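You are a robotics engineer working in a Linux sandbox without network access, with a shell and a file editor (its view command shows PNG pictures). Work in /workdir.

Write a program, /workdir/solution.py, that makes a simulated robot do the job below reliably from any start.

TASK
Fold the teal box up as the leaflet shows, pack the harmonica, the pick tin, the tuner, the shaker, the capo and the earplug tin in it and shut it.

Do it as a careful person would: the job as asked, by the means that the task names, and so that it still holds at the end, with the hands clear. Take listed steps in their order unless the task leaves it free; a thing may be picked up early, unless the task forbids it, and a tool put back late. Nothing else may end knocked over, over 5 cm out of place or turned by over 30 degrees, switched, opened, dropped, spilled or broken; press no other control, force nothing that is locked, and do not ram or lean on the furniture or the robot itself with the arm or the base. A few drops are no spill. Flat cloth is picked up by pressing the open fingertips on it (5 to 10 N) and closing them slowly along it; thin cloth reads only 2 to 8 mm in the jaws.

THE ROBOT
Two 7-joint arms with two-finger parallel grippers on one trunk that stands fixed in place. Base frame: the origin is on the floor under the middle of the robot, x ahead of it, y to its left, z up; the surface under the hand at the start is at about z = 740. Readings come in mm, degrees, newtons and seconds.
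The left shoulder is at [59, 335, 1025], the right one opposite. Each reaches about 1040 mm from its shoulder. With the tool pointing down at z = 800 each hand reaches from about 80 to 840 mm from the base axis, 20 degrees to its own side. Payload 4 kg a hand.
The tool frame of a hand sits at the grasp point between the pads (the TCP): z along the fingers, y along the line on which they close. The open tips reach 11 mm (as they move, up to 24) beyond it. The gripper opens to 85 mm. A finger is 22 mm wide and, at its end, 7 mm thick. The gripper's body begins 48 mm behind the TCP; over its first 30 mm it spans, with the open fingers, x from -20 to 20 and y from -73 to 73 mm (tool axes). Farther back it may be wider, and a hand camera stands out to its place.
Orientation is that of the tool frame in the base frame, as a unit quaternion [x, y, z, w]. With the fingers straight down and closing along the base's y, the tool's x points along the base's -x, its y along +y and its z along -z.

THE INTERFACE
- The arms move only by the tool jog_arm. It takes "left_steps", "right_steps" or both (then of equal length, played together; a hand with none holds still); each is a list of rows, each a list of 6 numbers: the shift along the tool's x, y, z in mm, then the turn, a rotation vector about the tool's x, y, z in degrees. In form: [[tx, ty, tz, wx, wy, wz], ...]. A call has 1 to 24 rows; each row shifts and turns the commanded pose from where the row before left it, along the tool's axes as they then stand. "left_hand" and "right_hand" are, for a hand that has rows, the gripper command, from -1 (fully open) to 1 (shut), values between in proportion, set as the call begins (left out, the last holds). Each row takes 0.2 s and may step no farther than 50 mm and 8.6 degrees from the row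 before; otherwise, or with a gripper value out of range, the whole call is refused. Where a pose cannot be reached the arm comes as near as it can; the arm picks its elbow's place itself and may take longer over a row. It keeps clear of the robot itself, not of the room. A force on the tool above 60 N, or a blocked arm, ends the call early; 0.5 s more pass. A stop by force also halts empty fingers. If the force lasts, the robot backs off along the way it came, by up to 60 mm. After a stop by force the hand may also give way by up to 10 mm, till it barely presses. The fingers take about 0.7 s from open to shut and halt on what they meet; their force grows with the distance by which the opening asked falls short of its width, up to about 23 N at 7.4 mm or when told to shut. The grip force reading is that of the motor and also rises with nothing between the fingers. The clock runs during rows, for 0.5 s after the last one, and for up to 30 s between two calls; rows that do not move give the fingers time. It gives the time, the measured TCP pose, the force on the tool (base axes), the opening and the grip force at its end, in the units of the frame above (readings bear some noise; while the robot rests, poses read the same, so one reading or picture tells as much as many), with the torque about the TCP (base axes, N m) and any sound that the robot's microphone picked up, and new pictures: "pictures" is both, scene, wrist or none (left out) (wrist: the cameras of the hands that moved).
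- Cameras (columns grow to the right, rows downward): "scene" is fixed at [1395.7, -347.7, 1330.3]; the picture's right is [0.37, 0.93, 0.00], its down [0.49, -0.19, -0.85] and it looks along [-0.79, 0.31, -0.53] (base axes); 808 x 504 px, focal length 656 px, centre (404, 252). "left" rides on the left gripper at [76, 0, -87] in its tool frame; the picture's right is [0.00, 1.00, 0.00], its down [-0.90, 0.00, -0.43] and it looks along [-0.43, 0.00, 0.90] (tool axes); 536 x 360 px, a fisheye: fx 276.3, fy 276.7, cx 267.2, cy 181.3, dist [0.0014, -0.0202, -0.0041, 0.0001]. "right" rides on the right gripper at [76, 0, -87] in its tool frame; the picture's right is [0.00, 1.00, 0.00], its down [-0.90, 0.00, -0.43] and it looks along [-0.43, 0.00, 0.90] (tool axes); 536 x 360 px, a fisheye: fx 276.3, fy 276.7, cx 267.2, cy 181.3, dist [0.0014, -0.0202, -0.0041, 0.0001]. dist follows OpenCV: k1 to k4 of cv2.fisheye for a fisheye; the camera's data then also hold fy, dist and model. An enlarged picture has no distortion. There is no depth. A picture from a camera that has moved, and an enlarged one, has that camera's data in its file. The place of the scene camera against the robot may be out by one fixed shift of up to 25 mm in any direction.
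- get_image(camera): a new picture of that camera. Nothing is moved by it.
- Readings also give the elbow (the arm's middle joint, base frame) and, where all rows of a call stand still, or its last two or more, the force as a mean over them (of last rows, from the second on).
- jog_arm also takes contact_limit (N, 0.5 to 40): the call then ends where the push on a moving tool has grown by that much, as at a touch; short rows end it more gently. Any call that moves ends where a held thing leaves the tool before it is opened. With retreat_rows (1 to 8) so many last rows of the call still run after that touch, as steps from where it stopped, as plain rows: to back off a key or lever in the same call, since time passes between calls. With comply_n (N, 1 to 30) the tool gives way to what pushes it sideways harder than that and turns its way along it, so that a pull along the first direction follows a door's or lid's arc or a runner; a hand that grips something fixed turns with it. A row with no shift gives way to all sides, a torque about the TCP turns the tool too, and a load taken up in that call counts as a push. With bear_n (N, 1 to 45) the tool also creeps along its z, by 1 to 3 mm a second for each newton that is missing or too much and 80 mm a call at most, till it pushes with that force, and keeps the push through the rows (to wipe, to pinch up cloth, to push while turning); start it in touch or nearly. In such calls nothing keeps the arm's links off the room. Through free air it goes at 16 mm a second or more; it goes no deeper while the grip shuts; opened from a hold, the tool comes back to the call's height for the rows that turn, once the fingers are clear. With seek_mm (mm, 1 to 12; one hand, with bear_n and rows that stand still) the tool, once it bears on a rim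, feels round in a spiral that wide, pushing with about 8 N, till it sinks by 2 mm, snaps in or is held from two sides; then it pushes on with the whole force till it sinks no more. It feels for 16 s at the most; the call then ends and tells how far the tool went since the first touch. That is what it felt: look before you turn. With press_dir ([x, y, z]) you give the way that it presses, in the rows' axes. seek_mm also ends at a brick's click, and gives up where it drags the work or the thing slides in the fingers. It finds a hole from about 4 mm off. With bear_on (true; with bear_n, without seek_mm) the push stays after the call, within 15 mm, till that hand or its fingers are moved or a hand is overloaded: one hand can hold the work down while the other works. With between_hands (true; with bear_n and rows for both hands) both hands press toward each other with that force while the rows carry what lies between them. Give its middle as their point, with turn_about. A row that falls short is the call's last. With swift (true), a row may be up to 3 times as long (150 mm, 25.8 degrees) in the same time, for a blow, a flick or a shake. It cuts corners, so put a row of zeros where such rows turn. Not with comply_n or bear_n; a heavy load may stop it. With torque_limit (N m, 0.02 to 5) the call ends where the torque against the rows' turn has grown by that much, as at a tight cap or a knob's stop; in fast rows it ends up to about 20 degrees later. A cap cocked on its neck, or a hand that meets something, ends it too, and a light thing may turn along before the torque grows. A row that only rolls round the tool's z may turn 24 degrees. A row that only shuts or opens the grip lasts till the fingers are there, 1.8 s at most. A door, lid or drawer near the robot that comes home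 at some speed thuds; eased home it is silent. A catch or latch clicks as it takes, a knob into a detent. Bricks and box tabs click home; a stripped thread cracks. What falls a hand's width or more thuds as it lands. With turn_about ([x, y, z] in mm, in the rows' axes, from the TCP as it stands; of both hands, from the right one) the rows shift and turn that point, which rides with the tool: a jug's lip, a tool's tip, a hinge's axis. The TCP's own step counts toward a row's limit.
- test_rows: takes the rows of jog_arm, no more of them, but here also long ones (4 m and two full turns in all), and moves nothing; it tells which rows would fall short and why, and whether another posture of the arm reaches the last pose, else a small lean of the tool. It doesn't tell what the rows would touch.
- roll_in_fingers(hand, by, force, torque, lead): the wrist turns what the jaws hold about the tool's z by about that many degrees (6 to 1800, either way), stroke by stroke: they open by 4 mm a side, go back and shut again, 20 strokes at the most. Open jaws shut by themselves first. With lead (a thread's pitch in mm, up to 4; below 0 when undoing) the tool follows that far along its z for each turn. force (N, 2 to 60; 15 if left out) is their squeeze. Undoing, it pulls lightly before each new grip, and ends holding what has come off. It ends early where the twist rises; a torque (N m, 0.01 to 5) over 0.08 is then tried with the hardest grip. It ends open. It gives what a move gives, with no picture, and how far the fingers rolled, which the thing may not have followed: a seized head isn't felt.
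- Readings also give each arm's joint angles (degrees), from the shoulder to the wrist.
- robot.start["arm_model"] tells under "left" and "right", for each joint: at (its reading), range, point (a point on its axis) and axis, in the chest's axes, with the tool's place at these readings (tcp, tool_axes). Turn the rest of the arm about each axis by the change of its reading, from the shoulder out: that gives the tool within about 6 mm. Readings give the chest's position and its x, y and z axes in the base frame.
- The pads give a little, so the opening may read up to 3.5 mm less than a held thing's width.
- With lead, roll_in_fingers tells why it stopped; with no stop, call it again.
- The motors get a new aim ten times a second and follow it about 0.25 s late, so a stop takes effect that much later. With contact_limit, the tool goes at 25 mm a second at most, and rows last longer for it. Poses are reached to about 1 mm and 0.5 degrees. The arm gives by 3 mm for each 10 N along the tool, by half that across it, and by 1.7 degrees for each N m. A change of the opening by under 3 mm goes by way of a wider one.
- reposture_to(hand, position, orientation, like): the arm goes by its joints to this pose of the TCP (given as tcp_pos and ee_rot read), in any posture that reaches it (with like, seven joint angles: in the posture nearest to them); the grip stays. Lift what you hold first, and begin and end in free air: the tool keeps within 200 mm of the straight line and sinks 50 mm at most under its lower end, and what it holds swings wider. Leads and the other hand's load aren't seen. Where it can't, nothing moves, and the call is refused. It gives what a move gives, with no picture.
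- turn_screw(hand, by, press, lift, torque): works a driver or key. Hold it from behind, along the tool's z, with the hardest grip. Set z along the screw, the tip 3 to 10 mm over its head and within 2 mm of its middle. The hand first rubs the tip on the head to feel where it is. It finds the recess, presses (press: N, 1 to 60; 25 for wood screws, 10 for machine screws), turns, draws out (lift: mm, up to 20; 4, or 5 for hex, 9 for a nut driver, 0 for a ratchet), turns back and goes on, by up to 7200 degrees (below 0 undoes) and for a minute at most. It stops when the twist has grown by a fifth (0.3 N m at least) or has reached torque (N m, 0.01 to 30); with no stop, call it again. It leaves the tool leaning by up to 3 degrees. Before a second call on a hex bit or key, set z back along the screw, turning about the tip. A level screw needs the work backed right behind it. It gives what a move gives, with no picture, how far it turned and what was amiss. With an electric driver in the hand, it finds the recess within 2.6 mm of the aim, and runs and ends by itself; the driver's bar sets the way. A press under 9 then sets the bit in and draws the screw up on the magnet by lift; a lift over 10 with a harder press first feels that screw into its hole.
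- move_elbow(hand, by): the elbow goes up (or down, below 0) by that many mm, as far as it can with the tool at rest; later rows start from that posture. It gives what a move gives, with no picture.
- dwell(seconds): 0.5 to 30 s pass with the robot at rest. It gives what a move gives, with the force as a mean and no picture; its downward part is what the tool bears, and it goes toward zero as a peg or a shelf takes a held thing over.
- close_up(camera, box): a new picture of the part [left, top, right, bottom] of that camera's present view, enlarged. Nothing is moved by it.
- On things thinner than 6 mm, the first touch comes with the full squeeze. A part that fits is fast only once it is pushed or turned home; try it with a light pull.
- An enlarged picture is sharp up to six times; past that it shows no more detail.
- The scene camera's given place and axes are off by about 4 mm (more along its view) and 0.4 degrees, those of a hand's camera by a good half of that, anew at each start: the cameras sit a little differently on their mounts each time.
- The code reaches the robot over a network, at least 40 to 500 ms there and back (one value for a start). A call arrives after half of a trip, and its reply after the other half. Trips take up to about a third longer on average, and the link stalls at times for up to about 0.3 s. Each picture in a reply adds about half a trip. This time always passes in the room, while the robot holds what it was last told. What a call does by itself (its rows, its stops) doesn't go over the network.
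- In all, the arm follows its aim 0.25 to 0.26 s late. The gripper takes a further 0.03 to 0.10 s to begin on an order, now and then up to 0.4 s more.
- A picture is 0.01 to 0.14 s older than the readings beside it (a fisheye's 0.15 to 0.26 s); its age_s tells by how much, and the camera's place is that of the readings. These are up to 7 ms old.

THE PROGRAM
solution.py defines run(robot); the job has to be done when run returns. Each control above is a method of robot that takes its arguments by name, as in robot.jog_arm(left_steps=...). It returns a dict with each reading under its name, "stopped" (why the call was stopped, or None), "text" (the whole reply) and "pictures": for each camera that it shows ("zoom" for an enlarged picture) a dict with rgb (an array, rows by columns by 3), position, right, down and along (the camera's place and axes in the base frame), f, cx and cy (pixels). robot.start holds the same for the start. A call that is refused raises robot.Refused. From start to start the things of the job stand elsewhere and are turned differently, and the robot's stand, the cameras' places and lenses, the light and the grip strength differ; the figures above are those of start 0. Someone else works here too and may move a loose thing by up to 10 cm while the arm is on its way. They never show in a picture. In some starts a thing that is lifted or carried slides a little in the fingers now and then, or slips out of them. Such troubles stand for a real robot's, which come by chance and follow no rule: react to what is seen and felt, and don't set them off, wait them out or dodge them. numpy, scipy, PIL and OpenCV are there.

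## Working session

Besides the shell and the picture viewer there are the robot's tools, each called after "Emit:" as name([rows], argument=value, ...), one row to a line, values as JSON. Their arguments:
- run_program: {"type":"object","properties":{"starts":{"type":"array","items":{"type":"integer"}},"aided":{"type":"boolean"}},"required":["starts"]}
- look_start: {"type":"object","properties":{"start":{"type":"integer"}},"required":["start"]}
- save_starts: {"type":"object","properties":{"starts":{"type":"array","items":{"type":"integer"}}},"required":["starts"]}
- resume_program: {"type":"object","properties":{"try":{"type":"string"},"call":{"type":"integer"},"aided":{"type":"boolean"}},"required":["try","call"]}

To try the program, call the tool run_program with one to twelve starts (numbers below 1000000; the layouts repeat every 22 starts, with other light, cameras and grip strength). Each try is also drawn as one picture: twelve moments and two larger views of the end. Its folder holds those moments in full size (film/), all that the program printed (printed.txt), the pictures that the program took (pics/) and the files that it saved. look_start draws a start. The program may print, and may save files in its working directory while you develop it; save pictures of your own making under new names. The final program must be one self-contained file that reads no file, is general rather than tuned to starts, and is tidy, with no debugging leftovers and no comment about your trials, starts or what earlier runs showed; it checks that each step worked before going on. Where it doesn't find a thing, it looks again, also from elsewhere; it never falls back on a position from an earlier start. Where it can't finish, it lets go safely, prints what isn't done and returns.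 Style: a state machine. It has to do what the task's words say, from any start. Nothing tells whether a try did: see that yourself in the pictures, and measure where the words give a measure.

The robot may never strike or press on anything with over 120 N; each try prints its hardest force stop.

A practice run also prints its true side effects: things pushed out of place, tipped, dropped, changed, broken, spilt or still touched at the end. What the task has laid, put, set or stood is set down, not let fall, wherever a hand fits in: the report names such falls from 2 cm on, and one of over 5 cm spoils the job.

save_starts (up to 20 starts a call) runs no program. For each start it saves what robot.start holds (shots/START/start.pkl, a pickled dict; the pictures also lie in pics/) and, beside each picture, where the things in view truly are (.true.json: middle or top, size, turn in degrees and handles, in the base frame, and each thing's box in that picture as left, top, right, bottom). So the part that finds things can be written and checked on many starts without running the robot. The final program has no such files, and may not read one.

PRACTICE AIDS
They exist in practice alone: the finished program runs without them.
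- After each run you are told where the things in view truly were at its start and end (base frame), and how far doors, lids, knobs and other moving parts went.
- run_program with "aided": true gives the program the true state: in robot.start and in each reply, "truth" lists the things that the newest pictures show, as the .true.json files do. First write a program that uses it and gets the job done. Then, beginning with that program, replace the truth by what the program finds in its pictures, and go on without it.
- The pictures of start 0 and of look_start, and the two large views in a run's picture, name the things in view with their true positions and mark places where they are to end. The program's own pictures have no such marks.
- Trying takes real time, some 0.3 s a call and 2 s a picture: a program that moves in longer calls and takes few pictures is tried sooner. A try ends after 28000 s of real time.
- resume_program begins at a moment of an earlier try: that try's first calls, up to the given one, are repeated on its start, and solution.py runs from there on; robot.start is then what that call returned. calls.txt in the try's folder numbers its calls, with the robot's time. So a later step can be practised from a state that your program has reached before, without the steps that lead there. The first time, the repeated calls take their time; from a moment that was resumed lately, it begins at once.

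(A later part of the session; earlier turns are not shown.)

```bash
cd /workdir && cat src/d_things.py src/e_arm.py src/f_plan.py
```

```text
# ---------------------------------------------------------------- the things and the table

Paint = namedtuple("Paint", "hue spread palest deepest")
Kind = namedtuple("Kind", "size corner paint")
KINDS = {
    "harmonica": Kind((100, 27, 20), 4, Paint(18, 20, 0.2, 0.7)),
    "pick tin": Kind((56, 34, 17), 4, Paint(2, 12, 0.5, 1)),
    "tuner": Kind((48, 38, 22), 1, Paint(49, 9, 0.6, 1)),
    "shaker": Kind((60, 32, 21), 7, Paint(30, 10, 0.3, 0.78)),
    "capo": Kind((74, 30, 19), 1, Paint(122, 28, 0.22, 1)),
    "earplug tin": Kind((39, 39, 19), 1, Paint(222, 16, 0.22, 1)),
}


class Thing:
    """A thing to pack. `size` is its length, width and height as it lies, `foot` its height over the table."""

    def __init__(self, name, place, size=None, foot=0.0):
        self.name, self.kind, self.foot = name, KINDS[name], foot
        self.place, self.size = vec(*place), size or self.kind.size
        self.score = 0.0

    @property
    def round(self):
        return self.size[0] == self.size[1]

    @property
    def seen(self):
        return self.score > 0.43

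    @property
    def middle(self):
        return vec(*self.place[:2], TABLE + self.foot + self.size[2] / 2)

    @property
    def on_side(self):
        return self.size != self.kind.size

    @property
    def rolled(self):
        """Its size after a quarter turn about its long axis."""
        return self.size[0], self.size[2], self.size[1]

    def outline(self, place=None):
        shape = circle(self.size[0]) if self.round else rectangle(*self.size[:2])
        return laid(shape, *(self.place if place is None else place))

    def hull(self, yaw):
        """Points that span the thing's body, from its middle."""
        size = vec(*self.kind.size)
        if size[0] == size[1]:
            points = np.vstack([np.insert(circle(size[0]), 2, end * size[2] / 2, axis=1) for end in (-1, 1)])
        else:
            cuts = [(0, 0, 5), (5, 1, 0)] if self.name == "harmonica" else 0.6 * self.kind.corner * (1 - np.eye(3))
            points = np.vstack([corners_of(*[(-1, 1)] * 3) * (size / 2 - cut) for cut in cuts])
        return points @ (turned(yaw * Z) @ turned(90 * self.on_side * X)).T

    def rim(self, view, yaw, count=48):
        """Points around the thing's silhouette in a view, from its middle, and the outward normals there."""
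        hull = self.hull(yaw)
        pixels = view.project(self.middle + hull)
        order = cv2.convexHull(pixels.astype(np.float32), returnPoints=False)[:, 0]
        following = np.roll(order, -1)
        runs = pixels[following] - pixels[order]
        lengths = np.linalg.norm(runs, axis=1) + 1e-9
        along = (np.arange(count) + 0.5) / count * lengths.sum()
        edge = np.searchsorted(lengths.cumsum(), along)
        left = ((lengths.cumsum()[edge] - along) / lengths[edge])[:, None]
        normals = (runs[:, ::-1] * (1, -1) / lengths[:, None])[edge]
        return left * hull[order[edge]] + (1 - left) * hull[following[edge]], normals

    def comb_shows(self, view, shifts, yaw):
        """How plainly the harmonica's brown comb shows as a stripe: at one end or, on its side, along its top."""
        if self.on_side:
            probes = [corners_of((-9, 0, 9), range(-46, 47, 4), [13.5])[:, [1, 0, 2]]]
        else:
            probes = [corners_of([end * 38, end * 48, end * 58], (-9, -3, 3, 9), [5]) for end in (-1, 1)]
        pixels = view.project(self.middle + shifts[:, None, None] + probes @ turned(yaw * Z).T)
        before, comb, after = np.split(view.sample(view.contrast(0.6), pixels)[..., 1], 3, axis=-1)
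        plain = ((comb - np.maximum(before, after).clip(0)) / 0.12).clip(0, 1) * (comb < 0.8)
        return plain.mean(-1).max(-1, keepdims=True)

    def match(self, views, shifts, yaw, slack):
        """How well edges and colour fit the silhouette, within `slack` mm, for each shift of the thing."""
        total, count = 0.0, 6.0
        for view in views:
            points, normals = self.rim(view, yaw)
            pixels = view.project(self.middle + shifts[:, None] + points)
            scale = view.scale_at(self.middle)
            narrow, wide = normals * max(0.8, slack * scale), normals * max(1.3, (slack + 1) * scale)
            step = np.linalg.norm(view.sample(view.contrast(0.6), pixels + narrow)
                                  - view.sample(view.contrast(0.6), pixels - narrow), axis=-1)
            painted = view.coloured(self.kind.paint)
            colour = view.sample(painted, pixels - wide) - view.sample(painted, pixels + wide)
            if self.name == "harmonica":
                colour = self.comb_shows(view, shifts, yaw)
            card = view.sample(view.teal, pixels - 2 * wide) > TEAL
            card = card * (1 - view.sample(painted, pixels - 2 * wide))
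            clear = view.sample(view.clear, pixels)
            total = total + (clear * (0.65 * step ** 2 / (step ** 2 + 0.02) + 0.35 * colour - 0.6 * card)).sum(1)
            count = count + (0.9 * clear + 0.1 * (clear.max() > 0)).sum(1)
        return total / count

    def fit(self, views, reach, swing=90.0):
        """Moves the thing, by `reach` and `swing` at most, to where the views show it."""
        pitch, turn = min(4.0, reach / 2), min(9.0, swing / 2)
        while pitch > 0.3:
            steps = np.arange(-reach, reach + 0.01, pitch)
            shifts = corners_of(steps, steps, [0])
            yaws = self.place[2] + (vec(0) if self.round else np.arange(-swing, swing + 0.01, turn))
            scores = np.array([self.match(views, shifts, yaw, 0.7 * pitch) for yaw in yaws])
            i, j = np.unravel_index(scores.argmax(), scores.shape)
            self.place, self.score = vec(*(self.place[:2] + shifts[j, :2]), wrap(yaws[i], 180)), float(scores[i, j])
            reach, swing, pitch, turn = 1.5 * pitch, 1.5 * turn, pitch / 2, turn / 2
        return self


def edginess(view):
    """1 at sharp edges away from the card and from anything brightly painted."""
    step = np.linalg.norm(cv2.morphologyEx(view.contrast(0.6), cv2.MORPH_GRADIENT, np.ones((3, 3))), axis=2)
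    painted = (view.teal > TEAL) + sum(view.coloured(KINDS[name].paint) for name in ("pick tin", "tuner", "capo"))
    return (step > 0.25) * (cv2.blur(painted, (7, 7)) < 0.06).astype(np.float32)


def find_thing(name, views, allowed, box, last=None):
    """Looks for a thing where it was last and wherever the map `allowed` is set. Gives it, or None."""
    kind = KINDS[name]
    colour, _ = from_above(views, lambda view: view.coloured(kind.paint), kind.size[2] / 2)
    if name == "harmonica":
        edges, _ = from_above(views, edginess, kind.size[2] / 2)
        heat = ndimage.gaussian_filter(edges * (0.3 + colour) * allowed, 24 / CELL)
    else:
        heat = ndimage.gaussian_filter(colour * allowed, 12 / CELL)
    peaks = np.argwhere((heat == ndimage.maximum_filter(heat, 11)) & (heat > max(0.01, 0.4 * heat.max())))
    peaks = sorted(map(tuple, peaks), key=lambda peak: -heat[peak])[:3]
    spots, fits = [MAP[peak] for peak in peaks] + ([last.place[:2]] if last else []), []
    for spot, size in itertools.product(spots, (last.size, last.rolled) if last else [kind.size]):
        thing = Thing(name, (*spot, 0), size)
        unblocked = [view for view in views if not box.hides(thing.middle[None], view.position)[0]]
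        thing.fit(unblocked or views, 4 * (size[0] // 12))
        if thing.seen and on_map(allowed, np.linspace(thing.place[:2], thing.outline(), 8, endpoint=False)).all():
            fits.append(thing)
    return max(fits, key=lambda thing: thing.score - 0.03 * thing.on_side, default=None)


class Table:
    """The free part of the table around the blank, bounded by the table's edges and the leaflet's foot."""

    def __init__(self, views, box):
        self.origin = vec(box["x"], box["y"])
        self.borders = []
        votes = [self.edge_votes(view) for view in views]
        found, seen = (sum(vote[i] for vote in votes) for i in (0, 1))
        strength = found / (seen + 150)
        strength = np.where(np.sum([vote[0] > 15 for vote in votes], 0) > 1, strength, 0)
        peaks = np.argwhere((strength > 0.13) & (strength == ndimage.maximum_filter(strength, 9, mode="wrap")))
        for angle, ring in sorted(peaks.tolist(), key=lambda peak: peak[1]):
            normal, rival = vec(*cos_sin(angle)), strength[abs(wrap(np.arange(360) - angle)) < 45].max()
            if (ring * CELL > 70 and strength[angle, ring] > 0.65 * rival
                    and all(normal @ other < 0.7 for other, _ in self.borders)):
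                self.borders.append((normal, ring * CELL))

    def edge_votes(self, view):
        """For each line (direction, distance from the blank): how much of it is an edge, and how much is seen."""
        points = map_points(0)
        pixels = view.project(points)
        card = cv2.dilate((view.teal > TEAL).astype(np.float32), np.ones((7, 7)))
        usable = (view.sample(view.clear * (1 - card), pixels) > 0.99) & (view.scale_at(points) > 0.3)
        usable = ndimage.binary_erosion(usable, iterations=3) & (np.linalg.norm(MAP - self.origin, axis=2) < 560)
        image = view.sample(view.contrast(), pixels)
        dx, dy = (ndimage.gaussian_filter(image, (1.3, 1.3, 0), order)[usable] for order in ((1, 0, 0), (0, 1, 0)))
        xx, yy, xy = (dx * dx).sum(1), (dy * dy).sum(1), (dx * dy).sum(1)
        facing = np.degrees(np.arctan2(2 * xy, xx - yy)) / 2
        power = np.hypot(xx - yy, 2 * xy)
        weight = power / (power + 0.025 ** 2)
        spots = MAP[usable] - self.origin
        found, seen = np.zeros((2, 360, 226))
        for angle in range(360):
            along = abs(wrap(facing - angle, 180)) < 10
            for tally, chosen, weights in ((found, spots[along], weight[along]), (seen, spots[::13], None)):
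                rings = np.rint(chosen @ cos_sin(angle) / CELL).clip(0).astype(int)
                tally[angle] = np.bincount(rings, weights, 226)
        return ndimage.uniform_filter1d(found, 3), 13 * ndimage.uniform_filter1d(seen, 9)

    def margin(self, points):
        """How far inside the borders the points (x, y) lie."""
        return np.min([distance - (points - self.origin) @ normal for normal, distance in self.borders], 0)
# ---------------------------------------------------------------- arms

MAX_ROWS = 24
WRIST = 310.0                   # from the wrist's centre to the TCP
REACH = (290.0, 712.0)          # workable distances from the shoulder to the wrist's centre
FULL_STRETCH = 728.0


class Arm:
    """One arm. `aim` is the pose that it was last told to take."""

    def __init__(self, robot, readings, name):
        self.robot, self.readings, self.name = robot, readings, name
        self.side = 1 if name == "left" else -1
        self.shoulder = vec(59, 335 * self.side, 1025)
        self.aim = self.pose
        self.load = None        # the thing that it holds, and the pose in which it took it

    @property
    def pose(self):
        axes = Rotation.from_quat(self.readings[self.name + "_ee_rot"]).as_matrix()
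        return Pose(vec(*self.readings[self.name + "_tcp_pos"]), axes)

    @property
    def force(self):
        return vec(*self.readings[self.name + "_contact_force"])

    @property
    def opening(self):
        return self.readings[self.name + "_gripper_width"]

    def call(self, control, **arguments):
        reply = getattr(self.robot, control)(**arguments)
        self.readings.update(reply)
        return reply

    def sync(self):
        self.aim = self.pose

    def blocks(self):
        """Convex blocks that enclose the arm, from the fingers to the shoulder."""
        place, axes = self.pose
        joints = place - WRIST * axes[:, 2], vec(*self.readings[self.name + "_elbow"]), self.shoulder
        cube = corners_of(*[(-45, 45)] * 3)
        links = [np.vstack([start + cube, end + cube]) for start, end in zip(joints, joints[1:])]
        return [place + block @ axes.T for block in hand_blocks(self.opening)] + links

    def stretch(self, pose):
        return norm(pose.place - WRIST * pose.axes[:, 2] - self.shoulder)

    def drawn_in(self, pose):
        """The pose, moved level toward the shoulder as far as the arm's length asks."""
        x, y, z = pose.place - WRIST * pose.axes[:, 2] - self.shoulder
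        excess = np.hypot(x, y) - np.sqrt(max(FULL_STRETCH ** 2 - z ** 2, 0))
        return shifted(pose, -max(excess, 0) * unit((x, y, 0)))

    def split(self, pose):
        """A pose's lean (a rotation vector) and heading, the latter within the last joint's range."""
        across = np.cross(-Z, pose.axes[:, 2])
        lean = across / max(norm(across), 1e-9) * np.degrees(np.arctan2(norm(across), -pose.axes[2, 2]))
        outward = bearing(pose.place - self.shoulder)
        return lean, outward + wrap(bearing(turned(-lean) @ pose.axes[:, 0]) - outward)

    def twist(self, pose):
        return abs(self.split(pose)[1] - bearing(pose.place - self.shoulder))

    def reaches(self, pose, limit=REACH[1]):
        return REACH[0] < self.stretch(pose) < limit and self.twist(pose) < 135

    def divide(self, poses, step, turn):
        """The way through the poses, in steps of one row each."""
        way = []
        for start, end in zip([self.aim, *poses], poses):
            shift, spin = end.place - start.place, rotvec_of(start.axes.T @ end.axes)
            count = max(1, int(np.ceil(max(norm(shift) / step, norm(spin) / turn))))
            way += [Pose(start.place + k * shift, start.axes @ turned(k * spin)) for k in np.arange(1, count + 1) / count]
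        return way

    def rows_for(self, way):
        rows = [np.r_[(end.place - start.place) @ start.axes, rotvec_of(start.axes.T @ end.axes)].tolist()
                for start, end in zip([self.aim, *way], way)]
        self.aim = way[-1]
        return {self.name + "_steps": rows}

    def follow(self, poses, step=45, turn=8, opening=None, wait=0.0, **options):
        """Goes through the poses and waits there. Tells whether a contact limit ended the move.

        Card that slides between the fingers is reported as a lost load; that does not end the move.
        """
        way = self.divide(poses, step, turn) + [[self.aim, *poses][-1]] * round(wait / 0.2)
        if opening is not None:
            options[self.name + "_hand"] = float(np.clip(1 - opening / 42.5, -1, 1))
        slips = 0
        while way and slips < 12:
            stopped = self.call("jog_arm", **self.rows_for(way[:MAX_ROWS]), **options)["stopped"]
            if not stopped:
                way = way[MAX_ROWS:]
                continue
            self.sync()
            row = re.search(r"row (\d+).*held thing", stopped)
            if row and not self.load:
                way, slips = way[min(int(row[1]), len(way)) - 1:], slips + 1
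            elif "contact_limit" in options and not row:
                return True
            else:
                raise Failed(f"the {self.name} hand {stopped}")
        return False

    def shift(self, by, **options):
        return self.follow([self.drawn_in(shifted(self.aim, by))], **options)

    def grip(self, opening):
        self.follow([], opening=opening, wait=0.2)

    def settle(self, pose, within=0.7):
        """Goes to a pose in free air and takes out what the arm falls short by."""
        self.follow([pose], wait=0.2)
        for _ in range(2):
            self.sync()
            if norm(self.aim.place - pose.place) < within:
                break
            self.follow([pose], wait=0.2)
        self.sync()

    def travel(self, pose, height=110, via=(), step=45, **options):
        """Goes up, over the points `via` and down to a pose, with the TCP at least `height` over the table."""
        self.sync()
        stops = np.array([vec(*p[:2], max(p[2], TABLE + height)) for p in (self.aim.place, *via, pose.place)])
        marks = np.r_[0, (np.linalg.norm(np.diff(stops, axis=0), axis=1) + 0.01).cumsum()]
        (lean0, heading0), (lean1, heading1) = self.split(self.aim), self.split(pose)
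        count = int(max(marks[-1] / step, np.hypot(norm(lean1 - lean0), heading1 - heading0) / 7.5)) + 1
        way = [Pose(vec(*(np.interp(k * marks[-1], marks, column) for column in stops.T)),
                    turned(lean0 + k * (lean1 - lean0)) @ pointing(heading0 + k * (heading1 - heading0)))
               for k in np.linspace(0, 1, count + 1)]
        self.follow([self.drawn_in(stop) for stop in (*way, pose)], step, wait=0.2, **options)
        if norm(self.pose.place - self.aim.place) > 12:
            raise Failed(f"the {self.name} hand fell short of its aim")

    def reposture(self, pose):
        """Goes to a pose with the elbow up and the last joint near the middle of its range."""
        swing = -self.side * bearing(pose.place - self.shoulder)
        self.call("reposture_to", hand=self.name, position=pose.place.tolist(),
                  orientation=Rotation.from_matrix(pose.axes).as_quat().tolist(), like=[swing, 25, 0, 80, 0, 60, 0])
        self.sync()

    def press(self, force, direction, poses=(), **options):
        """Pushes in a direction (base axes) with a set force, while going through the poses."""
        along = (self.aim.axes.T @ unit(direction)).tolist()
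        return self.follow(poses, bear_n=force, press_dir=along, **options)

    def plumb(self):
        """The way to push for a force straight down: the arm gives more across itself than along."""
        return unit(-Z + 0.33 * unit((self.shoulder - self.aim.place) * (1, 1, 0)))


def move_together(ways, **options):
    """Moves both hands at once. `ways` gives each arm as many poses, a short step apart."""
    one, other = ways
    reply = one.call("jog_arm", **one.rows_for(ways[one]), **other.rows_for(ways[other]), **options)
    for arm in ways:
        arm.sync()
    if reply["stopped"]:
        raise Failed(f"the hands {reply['stopped']}")
# ---------------------------------------------------------------- where things go

WORK_ZONE = mirrored([(40, -215), (160, -135), (185, -20), (178, 215), (95, 300), (20, 330)])
FOOTING = mirrored([(10, -135), (110, -85), (175, 10), (170, 230), (90, 305), (10, 348)])
WRIST_SPOTS = {"left": [(160, 195), (138, 112), (-174, 195)], "right": [(172, 10), (-140, -115)]}
GRID = MAP[::2, ::2]
INSIDE = laid(rectangle(190, 130), 0, 1.5, 0)
Slot = namedtuple("Slot", "u v turn after")
SLOTS = {                       # `after`: the things whose place the fingers could not reach later
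    "harmonica": Slot(-65.5, 1.0, 90, set()),
    "pick tin": Slot(57.4, -22.5, 90, set()),
    "earplug tin": Slot(59.5, 29.6, 90, set()),
    "capo": Slot(-8.0, -32.4, 0, set()),
    "shaker": Slot(-22.8, 17.5, 90, {"harmonica", "capo"}),
    "tuner": Slot(16.8, 20.5, 90, {"shaker", "pick tin", "earplug tin"}),
}


def choose_place(table, things, arms):
    """Where to fold the box: on the free table, within reach of both hands, with few things in the way."""
    options = []
    for yaw in range(-60, 61, 5):
        room = table.margin(GRID[..., None, :] + laid(FOOTING, 0, 0, yaw)).min(-1)
        for arm in arms:
            wrists = GRID[..., None, :] + laid(WRIST_SPOTS[arm.name], 0, 0, yaw)
            stretch = np.linalg.norm(wrists - arm.shoulder[:2], axis=-1)
            room = np.minimum(room, np.minimum(REACH[1] - stretch.max(-1), stretch.min(-1) - REACH[0]))
        crowd = sum(gap_between(laid(WORK_ZONE, 0, 0, yaw), thing.outline(), GRID) < 0 for thing in things)
        cost = 10 * (-room).clip(0) - 0.5 * room.clip(0, 12) + 6 * crowd + abs(yaw) + 0.1 * abs(GRID[..., 0] - 530)
        options.append((cost.min(), (*GRID.reshape(-1, 2)[cost.argmin()], yaw)))
    return vec(*min(options)[1])


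def lengthwise(thing):
    return thing.name == "tuner"


def grip_width(thing):
    return thing.size[0 if lengthwise(thing) else 1]


def grip_turn(thing):
    """The hand's heading, taken from the thing's long axis."""
    return 90 * lengthwise(thing)


def finger_outline(thing, place, play):
    """What the fingers cover when they stand around a thing with that much play."""
    return laid(rectangle(24, grip_width(thing) + play + 12), *place[:2], place[2] + grip_turn(thing))


def grip_pose(arm, thing, place, foot):
    """The hand upright around a thing, with the wrist turned the shorter way."""
    outward = bearing(place[:2] - arm.shoulder[:2])
    heading = outward + wrap(place[2] + grip_turn(thing) - outward, 180)
    return pose_at(vec(*place[:2], TABLE + foot + 7.5), pointing(heading), (0, 0, tip_length(grip_width(thing))))


def clearance(outline, obstacles, shifts=(0, 0)):
    return np.min([gap_between(outline, obstacle, shifts) for obstacle in obstacles], 0)


def within_reach(arm, spots):
    stretch = np.linalg.norm(spots - arm.shoulder[:2], axis=-1)
    return (stretch > REACH[0] + 15) & (stretch < REACH[1] - 20)


def plan_nudge(thing, obstacles):
    """The shortest stroke that makes room for the fingers around a thing."""
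    strokes = np.vstack([circle(2 * length) for length in range(5, 41, 3)])
    gaps = [clearance(outline, obstacles, strokes) for outline in (thing.outline(), finger_outline(thing, thing.place, 14))]
    return strokes[np.argmax(np.min(gaps, 0).clip(max=2) - 0.03 * np.linalg.norm(strokes, axis=1))]


def plan_stroke(thing, obstacles, table, arms):
    """The next straight stroke that slides a thing, around the obstacles, to where it can be picked up."""
    room = np.minimum(clearance(rectangle(1, 1), obstacles, GRID), table.margin(GRID) - 15)
    radius = np.hypot(*thing.size[:2]) / 2
    goal = (room > max(radius, 42) + 8) & np.any([within_reach(arm, GRID) for arm in arms], 0)
    toll = 0.3 * (radius + 6 - room).clip(0)
    to_go = np.where(goal, 0.0, 1e4)
    for _ in range(130):
        nearer = ndimage.grey_erosion(to_go, structure=-np.hypot(*np.mgrid[-1:2, -1:2]))
        to_go = np.minimum(to_go, nearer + toll)
    strokes = np.vstack([laid(circle(2 * length), 0, 0, turn) for length in range(15, 111, 5) for turn in (0, 7.5)])
    cells = (thing.place[:2] + np.linspace(0, 1, 12)[:, None, None] * strokes - GRID[0, 0]) / (2 * CELL)
    tolls, rest = (ndimage.map_coordinates(chart, cells.transpose(2, 0, 1), order=1, mode="nearest")
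                   for chart in (toll, to_go))
    return strokes[np.argmin(np.linalg.norm(strokes, axis=1) / (2 * CELL) * (0.8 + tolls.mean(0)) + rest[-1])]
```

```bash
cd /workdir && cat src/g_cell.py src/h_find.py src/i_handle.py
```

```text
# ---------------------------------------------------------------- the robot at its table

CARRY = 94                      # the TCP's height at which a held thing passes over the box's walls
Hold = namedtuple("Hold", "hand point axes force away")     # `away`: the v at which the other hand waits


class Cell:
    """The robot and what it knows of the table, the box and the things."""

    def __init__(self, robot):
        self.robot, self.readings = robot, dict(robot.start)
        self.arms = self.left, self.right = [Arm(robot, self.readings, name) for name in ("left", "right")]
        self.mounts = {camera: np.zeros(6) for camera in ("left", "right", "scene")}
        self.box = self.table = None
        self.scene = None       # a whole view of the scene camera, if that camera is of use
        self.place = None       # where the box is to be folded
        self.holding = None     # how a hand now holds the box down
        self.things, self.packed = {}, set()

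    def other(self, arm):
        return self.left if arm is self.right else self.right

    def view(self, camera, frame=None):
        """A new picture, or an enlarged part of one, with the arms masked out."""
        if frame is None:
            picture = self.robot.get_image(camera=camera)["pictures"][camera]
        else:
            picture = self.robot.close_up(camera=camera, box=frame)["pictures"]["zoom"]
        blocks = [block for arm in self.arms for block in arm.blocks()[:4 if arm.name == camera else None]]
        return View(picture, self.mounts[camera], blocks)

    def scene_view(self):
        """The part of the scene camera's view that holds the box."""
        points = self.box.point(corners_of((-150, 150), (-180, 300), (0, self.box.height + 30)))
        pixels = self.scene.project(points).clip(0, self.scene.rgb.shape[1::-1])
        frame = np.r_[pixels.min(0), pixels.max(0)].astype(int).tolist()
        return self.view("scene", frame if np.ptp(pixels, axis=0).min() > 30 else None)

    def look(self, *changed, reach=24):
        """Brings the box's place and folds up to date; the folds `changed` may have moved far."""
        views = ([self.scene_view()] if self.scene else []) + [self.view(arm.name) for arm in self.arms]
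        if not self.track(views, changed, reach):
            raise Failed("the box is not where it was")

    def track(self, views, changed, reach):
        """Follows the box in the views; the packed things go with it."""
        x, y, yaw = self.box.place
        found = self.box.track(views, changed, reach)
        for thing in map(self.things.get, self.packed):
            turn = self.box["yaw"] - yaw
            thing.place = vec(*laid(thing.place[:2] - (x, y), *self.box.place[:2], turn), thing.place[2] + turn)
        return found

    @property
    def midline(self):
        return 0.0 if self.place is None else self.place[1] + 60

    def rest(self, arm):
        """Takes a hand out of the other one's way."""
        pose = Pose(vec(470, self.midline - 50 + 315 * arm.side, TABLE + 370), pointing(0, 10, 180))
        if norm(arm.pose.place - pose.place) > 20:
            arm.travel(pose, 150)

    def approach(self, arm, point, axes, part=TIP, **options):
        """Brings a hand to a point in the box frame, around the hand that holds the box."""
        start, via = self.box.local(arm.pose.place), []
        if self.holding and abs(start[0] - point[0]) > 70:
            lane = self.holding.point[1] + 115 * arm.side
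            via = [self.box.point((u, lane, 0)) for u, v, _ in (start, point) if (lane - v) * arm.side > 0]
        arm.travel(self.box.pose(point, axes, part), max(110, self.box.height + 55), via, **options)

    def trace(self, arm, points, axes, part=TIP, step=12, **options):
        """Leads a part of the hand through points in the box frame."""
        return arm.follow([self.box.pose(point, axes, part) for point in points], step, **options)

    def descend(self, arm, point, axes, part=TIP):
        """Comes down on a free spot beside the box, feeling for anything that lies there."""
        self.approach(arm, (*point[:2], max(point[2], 28)), axes, part, opening=0)
        if point[2] < 24 and self.trace(arm, [point], axes, part, contact_limit=6):
            raise Failed("something lies where the fingers have to go")

    def hold(self, hold):
        """Pins the box down with one hand. Gives the other hand."""
        arm = getattr(self, hold.hand)
        if self.holding is not hold:
            self.release()
            self.approach(self.other(arm), (0, hold.away, 120), pointing(0), opening=0)
            self.approach(arm, hold.point + 25 * Z, hold.axes, opening=0)
            arm.settle(self.box.pose(hold.point + 6 * Z, hold.axes), within=1.5)
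            arm.press(hold.force, arm.plumb() + 0.17 * (hold.point[2] > CARD) * self.box.axes @ Y, wait=1.2, bear_on=True)
            arm.sync()
            self.holding = hold
            if arm.force[2] < 0.5 * hold.force:
                raise Failed(f"the {arm.name} hand does not bear on the box")
            self.look()
        return self.other(arm)

    def release(self):
        if self.holding:
            arm, self.holding = getattr(self, self.holding.hand), None
            arm.sync()
            arm.shift(-25 * arm.plumb(), step=8)
            arm.shift(50 * Z, wait=0.2)
            arm.sync()

    def let_go(self):
        """Puts back what is carried and lifts both hands clear, the one that holds the box last."""
        for arm in sorted(self.arms, key=lambda arm: bool(self.holding) and self.holding.hand == arm.name):
            arm.sync()
            if arm.load:
                (thing, pose), arm.load = arm.load, None
                if arm.opening > 10:
                    arm.travel(shifted(pose, 25 * Z), CARRY, step=25)
                    arm.follow([pose], contact_limit=10)
                thing.place = vec(*arm.pose.place[:2], thing.place[2])
            if self.holding and self.holding.hand == arm.name:
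                self.release()
            if arm.aim.place[2] < TABLE + 200:
                if 4 < arm.opening < 70:
                    arm.grip(arm.opening + 10)
                arm.shift(-40 * arm.aim.axes[:, 2], step=10)
                arm.shift(130 * Z, step=25)
# ---------------------------------------------------------------- finding the box and the things

STATIONS = [(430, 170, 390, 10), (680, 150, 390, 32), (560, 130, 300, 5), (340, 150, 300, 0)]  # x, y, height, lean


def tour(cell):
    """Looks over the table from one station after the other.

    From the second on, it gives the scene view that the arms block least, and all the hands' views so far.
    """
    scenes, views = [], []
    for x, y, height, lean in STATIONS:
        for arm in sorted(cell.arms, key=lambda arm: arm.side * (arm.pose.place[1] - cell.midline)):
            place = vec(x, cell.midline - lean + arm.side * y, TABLE + height)
            arm.travel(Pose(place, pointing(0, lean, 180)), 280, opening=85)
        scenes.append(cell.view("scene"))
        views += [cell.view(arm.name) for arm in cell.arms]
        if len(scenes) > 1:
            yield [max(scenes, key=lambda view: view.clear.sum()), *views]


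def calibrate(cell, views):
    """Fits the cameras' mounts to the flat blank, seen by each hand from three sides."""
    box, cell.scene = cell.box, views[0]
    scenes, views = views[:1], views[1:]
    for arm in cell.arms:
        cell.rest(cell.other(arm))
        for heading, height in ((-80, 170), (0, 260), (80, 170)):
            arm.travel(Pose(vec(min(box["x"], 600) - 20, box["y"] + 50, TABLE + height), pointing(heading, 15, 180)), 150)
            views.append(cell.view(arm.name))
        scenes.append(cell.scene_view())
    cell.rest(arm)
    scenes.append(cell.scene_view())
    box.fit(views + scenes, spans=(24, 12, 8, 4, 2, 2), calibrate=True)
    if box.fit(scenes, spans=[2]) < 0.6:
        cell.scene = None
    if box.fit(views, spans=(4, 2)) < 0.6:
        raise Failed("the blank's edges do not fit the pictures")


def search_area(cell, taken):
    """The map of where a thing can lie: on the table, within reach, and not where the things `taken` lie."""
    nearest = np.min([np.linalg.norm(MAP - arm.shoulder[:2], axis=2) for arm in cell.arms], 0)
    area = (cell.table.margin(MAP) > -8) & (nearest < FULL_STRETCH + WRIST + 30)
    for thing in taken:
        if thing.name not in cell.packed:
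            area &= gap_between(rectangle(1, 1), thing.outline(), MAP) > 2
    return area


def spot_things(cell, views):
    """Finds the things that are not packed yet. Tells whether the views show them all."""
    found = []
    for name in sorted(KINDS.keys() - cell.packed, key=lambda name: (name == "harmonica", name == "shaker", name)):
        thing = find_thing(name, views, search_area(cell, found), cell.box, cell.things.get(name))
        if thing:
            found.append(thing)
            cell.things[name] = thing
    return len(found) + len(cell.packed) == len(KINDS)


def recheck(cell, arm, thing, reach=12, swing=18):
    """Looks at a thing from the hand over it. Gives how far it lies from where it was thought to be."""
    before = thing.place
    if thing.fit([cell.view(arm.name)], reach, swing).seen and norm(thing.place[:2] - before[:2]) <= reach:
        return norm(thing.place[:2] - before[:2]) + 0.5 * abs(wrap(thing.place[2] - before[2], 180))
    others = [other for other in cell.things.values() if other is not thing]
    area, views = search_area(cell, others) & (np.linalg.norm(MAP - before[:2], axis=2) < 170), []
    for rise in (-110 * arm.aim.axes[:, 2], 70 * Z - 60 * unit(arm.aim.axes[:, 0] * (1, 1, 0))):
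        arm.shift(rise, opening=85, wait=0.4)
        views.append(cell.view(arm.name))
    found = find_thing(thing.name, views, area, cell.box, thing)
    if not found:
        raise Failed(f"the {thing.name} is not where it was")
    thing.place, thing.size = found.place, found.size
    return np.inf


def survey(cell):
    for arm in cell.arms[::-1]:
        arm.sync()
        arm.shift((TABLE + 380 - arm.aim.place[2]) * Z)
        arm.reposture(Pose(vec(430, 170 * arm.side, TABLE + 390), pointing(0, 10, 180)))
    for views in tour(cell):
        cell.box = find_blank(views[1:])
        if cell.box:
            cell.box.fit(views[1:], spans=(14, 8, 4))
            cell.box.fit(views, spans=(24, 12, 8, 4), calibrate=True)
            cell.table = Table(views, cell.box)
            if len(cell.table.borders) >= 3 and spot_things(cell, views):
                cell.place = choose_place(cell.table, cell.things.values(), cell.arms)
                return calibrate(cell, views)
    raise Failed("the blank, the table's edges or some of the things are not to be seen")


def look_again(cell):
    for views in tour(cell):
        if cell.track(views, cell.box.loose, 24) and spot_things(cell, views):
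            return
    raise Failed("the box or some of the things are not to be seen")
# ---------------------------------------------------------------- moving the things

Grasp = namedtuple("Grasp", "arm pose opening")


def in_box(cell, thing):
    return cell.box.locked and gap_between(laid(INSIDE, *cell.box.place), thing.outline()) < -12


def beneath(cell, thing):
    """The packed things on which a fallen thing lies."""
    return [other for other in map(cell.things.get, cell.packed - {thing.name})
            if gap_between(other.outline(), thing.outline()) < -5]


def obstacles_for(cell, thing, inside, ignored=()):
    """The outlines that a thing and the fingers around it have to keep clear of."""
    if inside:
        parts = [laid(rectangle(*size), u, v, 0) for size, u, v in (
            ((20, 170), 102, 0), ((20, 170), -102, 0), ((220, 20), 0, -71), ((220, 20), 0, 74))]
        parts = [laid(part, *cell.box.place) for part in parts]
    else:
        parts = cell.box.outlines(margin=20, above=12)
    return parts + [other.outline() for other in cell.things.values() if other is not thing and other not in ignored]


def plan_grasp(cell, thing, arms):
    """The hand, pose and opening that take a thing from above with room for the fingers, or None."""
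    inside, under = in_box(cell, thing), beneath(cell, thing)
    obstacles, options = obstacles_for(cell, thing, inside, under), []
    for arm, yaw, play in itertools.product(arms, range(0, 180, 15) if thing.round else thing.place[2:], (24, 14, 8)):
        place = vec(*thing.place[:2], yaw)
        pose = grip_pose(arm, thing, place, 20 if under else CARD * inside)
        gap = clearance(finger_outline(thing, place, play), obstacles)
        if gap > -1 and arm.reaches(pose):
            merit = play + min(gap, 8) - abs(arm.stretch(pose) - 430) / 60 - arm.twist(pose) / 60
            options.append((merit, Grasp(arm, pose, grip_width(thing) + play)))
    return max(options, key=lambda option: option[0], default=(0, None))[1]


def slide_pose(arm, thing, lean):
    """The hand leaning out from its shoulder: around a round thing, or with its fingertips on any other."""
    outward = bearing(thing.middle - arm.shoulder)
    axes = pointing(outward, lean, outward + 180)
    if thing.round:
        return pose_at(vec(*thing.place[:2], TABLE + 8), axes, (-6, 0, tip_length(thing.size[0])))
    return pose_at(thing.middle + thing.size[2] / 2 * Z, axes, LEADING_EDGE)


def slide(cell, thing):
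    """Slides a thing one stroke nearer to where it can be picked up."""
    inside = in_box(cell, thing)
    obstacles = obstacles_for(cell, thing, inside)
    if clearance(thing.outline(), cell.box.outlines()) < -15:
        stroke = vec(*plan_nudge(thing, obstacles), 0)
    else:
        stroke = vec(*plan_stroke(thing, obstacles + cell.box.outlines(), cell.table, cell.arms), 0)
    arms = sorted(cell.arms, key=lambda arm: norm(thing.middle + stroke / 2 - arm.shoulder))
    ways = [(arm, lean) for limit in (REACH[1], FULL_STRETCH) for lean in range(10, 66, 5) for arm in arms
            if all(arm.reaches(shifted(slide_pose(arm, thing, lean), shift), limit) for shift in (0, stroke))]
    if not ways:
        raise Failed(f"the {thing.name} is out of reach")
    arm, lean = ways[0]
    cell.rest(cell.other(arm))
    arm.travel(shifted(slide_pose(arm, thing, lean), 50 * Z), travel_height(cell, arm, thing), opening=70)
    if recheck(cell, arm, thing, 16, 45) > 30:
        return
    arm.follow([shifted(slide_pose(arm, thing, lean), 22 * Z)], wait=0.4)
    if recheck(cell, arm, thing) > 8:
        return
    pose = slide_pose(arm, thing, lean)
    if thing.round and not inside:
        if take_hold(Grasp(arm, pose, thing.size[0] + 16), thing):
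            arm.shift(stroke + Z, step=10)
            arm.grip(thing.size[0] + 14)
            thing.place = thing.place + stroke
    else:
        arm.follow([shifted(pose, (18 if thing.round else 7) * Z - 2 * unit(stroke))], step=4, opening=0)
        arm.press(6, arm.plumb(), wait=1.0)
        arm.press(6, arm.plumb(), [shifted(arm.aim, stroke)], step=7)
        thing.place = thing.place + stroke
    arm.sync()
    arm.shift(40 * Z, step=15)


def travel_height(cell, arm, thing):
    return 60 if norm((arm.pose.place - thing.middle)[:2]) < 50 else max(130, cell.box.height + 55)


def take_hold(grasp, thing):
    """Comes down around a thing and shuts the fingers. Tells whether they hold it."""
    arm, pose, opening = grasp
    arm.sync()
    if not arm.follow([shifted(pose, thing.size[2] * Z), pose], opening=opening, contact_limit=8):
        arm.grip(0)
        for thing.size in (thing.size, thing.rolled, thing.size):
            if -4.5 < arm.opening - grip_width(thing) < 2.5:
                return True
        arm.grip(opening)
    return False


def pick_up(cell, thing, arms):
    """Takes a thing up, by one of `arms` if possible, first sliding it to a better spot if need be. Gives the hand."""
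    misses = 0
    for _ in range(14):
        grasp = plan_grasp(cell, thing, arms) or plan_grasp(cell, thing, cell.arms)
        if not grasp:
            slide(cell, thing)
            continue
        arm = grasp.arm
        cell.rest(cell.other(arm))
        arm.travel(shifted(grasp.pose, 60 * Z), travel_height(cell, arm, thing), opening=grasp.opening)
        if recheck(cell, arm, thing, 16, 45) > 30 or not (grasp := plan_grasp(cell, thing, [arm])):
            continue
        arm.travel(shifted(grasp.pose, (thing.size[2] + 4) * Z), 0, step=20, opening=grasp.opening)
        if recheck(cell, arm, thing) > 6 or not (grasp := plan_grasp(cell, thing, [arm])):
            continue
        if take_hold(grasp, thing):
            arm.load = thing, grasp.pose
            arm.shift(12 * Z, step=6)
            return arm
        arm.shift(60 * Z, step=20)
        misses += 1
        if misses == 3:
            break
    raise Failed(f"the {thing.name} could not be picked up")


def way_down(cell, thing, pose):
    """A sideways offset with which the thick part of the fingers passes the rim of the box."""
    across = pose.axes[:, 1]
    ends = [cell.box.local(pose.place + s * (grip_width(thing) / 2 + 14) * across)[:2] for s in (-1, 1)]
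    gaps = [gap_between(rectangle(0.1, 0.1), INSIDE, end) for end in ends]
    return (np.clip(gaps[0] + 8, 0, 7) - np.clip(gaps[1] + 8, 0, 7)) * across


def set_down(cell, arm, thing, place, foot):
    """Carries the held thing to a place, allowing for how it sits in the fingers, and lets go once it stands."""
    pose = grip_pose(arm, thing, place, foot)
    aside = way_down(cell, thing, pose) if foot else 0
    arm.travel(shifted(pose, aside + 28 * Z), CARRY if cell.box.height > 20 else 65, step=25)
    held = Thing(thing.name, (*arm.pose.place[:2], place[2]), thing.size, foot + 28).fit([cell.view(arm.name)], 12, 2)
    if arm.opening < grip_width(thing) - 6:
        raise Failed(f"the {thing.name} slipped out of the fingers")
    if held.seen:
        pose = shifted(pose, -pose.axes[:, 0] * ((held.middle - arm.pose.place) @ pose.axes[:, 0]))
    arm.sync()
    if not arm.follow([shifted(pose, aside + height * Z) for height in (26, 4)], contact_limit=10):
        arm.follow([shifted(pose, height * Z) for height in (3, -1.5)], contact_limit=10)
    if arm.pose.place[2] > pose.place[2] + 12:
        raise Failed(f"the {thing.name} met something on its way down")
    arm.load = None
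    arm.grip(grip_width(thing) + 6)
    thing.place, thing.foot = place, foot
    arm.follow([shifted(pose, 16 * Z), shifted(pose, aside + 30 * Z), shifted(pose, aside + 70 * Z)], step=15)
    arm.shift(25 * Z, opening=70, wait=0.4)
    if recheck(cell, arm, thing) > 12:
        raise Failed(f"the {thing.name} did not stay where it was put")


def sweep(cell):
    """The outlines that the blank covers on its way to where it is folded, and the zone of that work."""
    start = vec(*cell.box.place)
    way = [laid(FLAT_OUTLINE, *(start + k * (cell.place - start))) for k in np.linspace(0.15, 0.9, 7)]
    return way + [laid(WORK_ZONE, *cell.place)]


def parking_place(cell, arms, thing):
    """The nearest place out of the way that all of `arms` reach, with its cost."""
    others = [other.outline() for other in cell.things.values() if other is not thing]
    keep_off, options = sweep(cell) + [laid(FLAT_OUTLINE, *cell.box.place)], []
    reached = np.all([within_reach(arm, GRID) for arm in arms], 0)
    spots = GRID[reached & (cell.table.margin(GRID) > 25) & (cell.table.margin(GRID + (0, 55)) > 0)]
    for yaw in range(0, 180, 15):
        outline = thing.outline((0, 0, yaw))
        lack = ((20 - cell.table.margin(spots[:, None] + outline).min(1)).clip(0)
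                + (8 - clearance(outline, keep_off, spots)).clip(0) + (26 - clearance(outline, others, spots)).clip(0))
        cost = np.linalg.norm(spots - thing.place[:2], axis=1) + 0.3 * abs(wrap(yaw - thing.place[2], 180)) + 40 * lack
        options.append((cost.min(), (*spots[cost.argmin()], yaw)))
    return min(options)


def in_the_way(cell):
    return [thing for thing in cell.things.values() if clearance(thing.outline(), sweep(cell)) < 1]


def make_room(cell):
    for _ in range(2 * len(KINDS)):
        if not in_the_way(cell):
            return
        moves = [(parking_place(cell, [arm], thing)[0] + 0.1 * norm(thing.middle - arm.shoulder)
                  + 1000 * (not plan_grasp(cell, thing, [arm])), thing, arm)
                 for thing in in_the_way(cell) for arm in cell.arms]
        _, thing, arm = min(moves, key=lambda move: move[0])
        arm = pick_up(cell, thing, [arm])
        set_down(cell, arm, thing, vec(*parking_place(cell, [arm], thing)[1]), 0)
    raise Failed("things still lie in the way")


def clear_again(cell):
    look_again(cell)
    make_room(cell)


def free_slot(cell, thing):
    """The thing's own place in the box or, if something lies there, the nearest free one."""
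    u, v, turn, _ = SLOTS[thing.name]
    shifts = corners_of(range(-150, 151, 2), range(-100, 101, 2))
    shifts = shifts[(abs(shifts + (u, v)) < (75, 45)).all(1)]
    spots, obstacles, options = laid(shifts + (u, v), *cell.box.place), obstacles_for(cell, thing, True), []
    for extra in (0, 90):
        place = (0, 0, cell.box["yaw"] + turn + extra)
        gap = np.minimum(clearance(thing.outline(place), obstacles, spots) - 2,
                         clearance(finger_outline(thing, place, 6), obstacles, spots))
        cost = np.linalg.norm(shifts, axis=1) + extra / 3 + 5 * (-gap).clip(0) ** 2
        options.append((cost.min(), gap[cost.argmin()], (*spots[cost.argmin()], place[2])))
    _, gap, place = min(options)
    if gap < -3:
        raise Failed(f"there is no room in the box for the {thing.name}")
    return vec(*place)


def pack(cell):
    cell.release()
    while ready := [cell.things[name] for name in SLOTS if name not in cell.packed and SLOTS[name].after <= cell.packed]:
        thing = min(ready, key=lambda thing: (not plan_grasp(cell, thing, cell.arms), thing.place[0]))
        slot = free_slot(cell, thing)
        able = [arm for arm in cell.arms if arm.reaches(grip_pose(arm, thing, slot, CARD))]
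        arm = pick_up(cell, thing, able)
        if arm not in able:
            set_down(cell, arm, thing, vec(*parking_place(cell, cell.arms, thing)[1]), 0)
            arm = pick_up(cell, thing, able)
        arm.travel(shifted(grip_pose(arm, thing, free_slot(cell, thing), CARD), 60 * Z), CARRY, step=25)
        cell.look()
        set_down(cell, arm, thing, free_slot(cell, thing), CARD)
        cell.packed.add(thing.name)
    cell.rest(cell.left)
    cell.approach(cell.right, (-60, 0, 120), pointing(0), opening=85)
    views = [cell.view("right")]
    cell.packed = {name for name, thing in cell.things.items() if thing.fit(views, 8, 9).seen and in_box(cell, thing)}
    if len(cell.packed) < len(KINDS):
        raise Failed("not to be seen in the box: " + ", ".join(KINDS.keys() - cell.packed))
```

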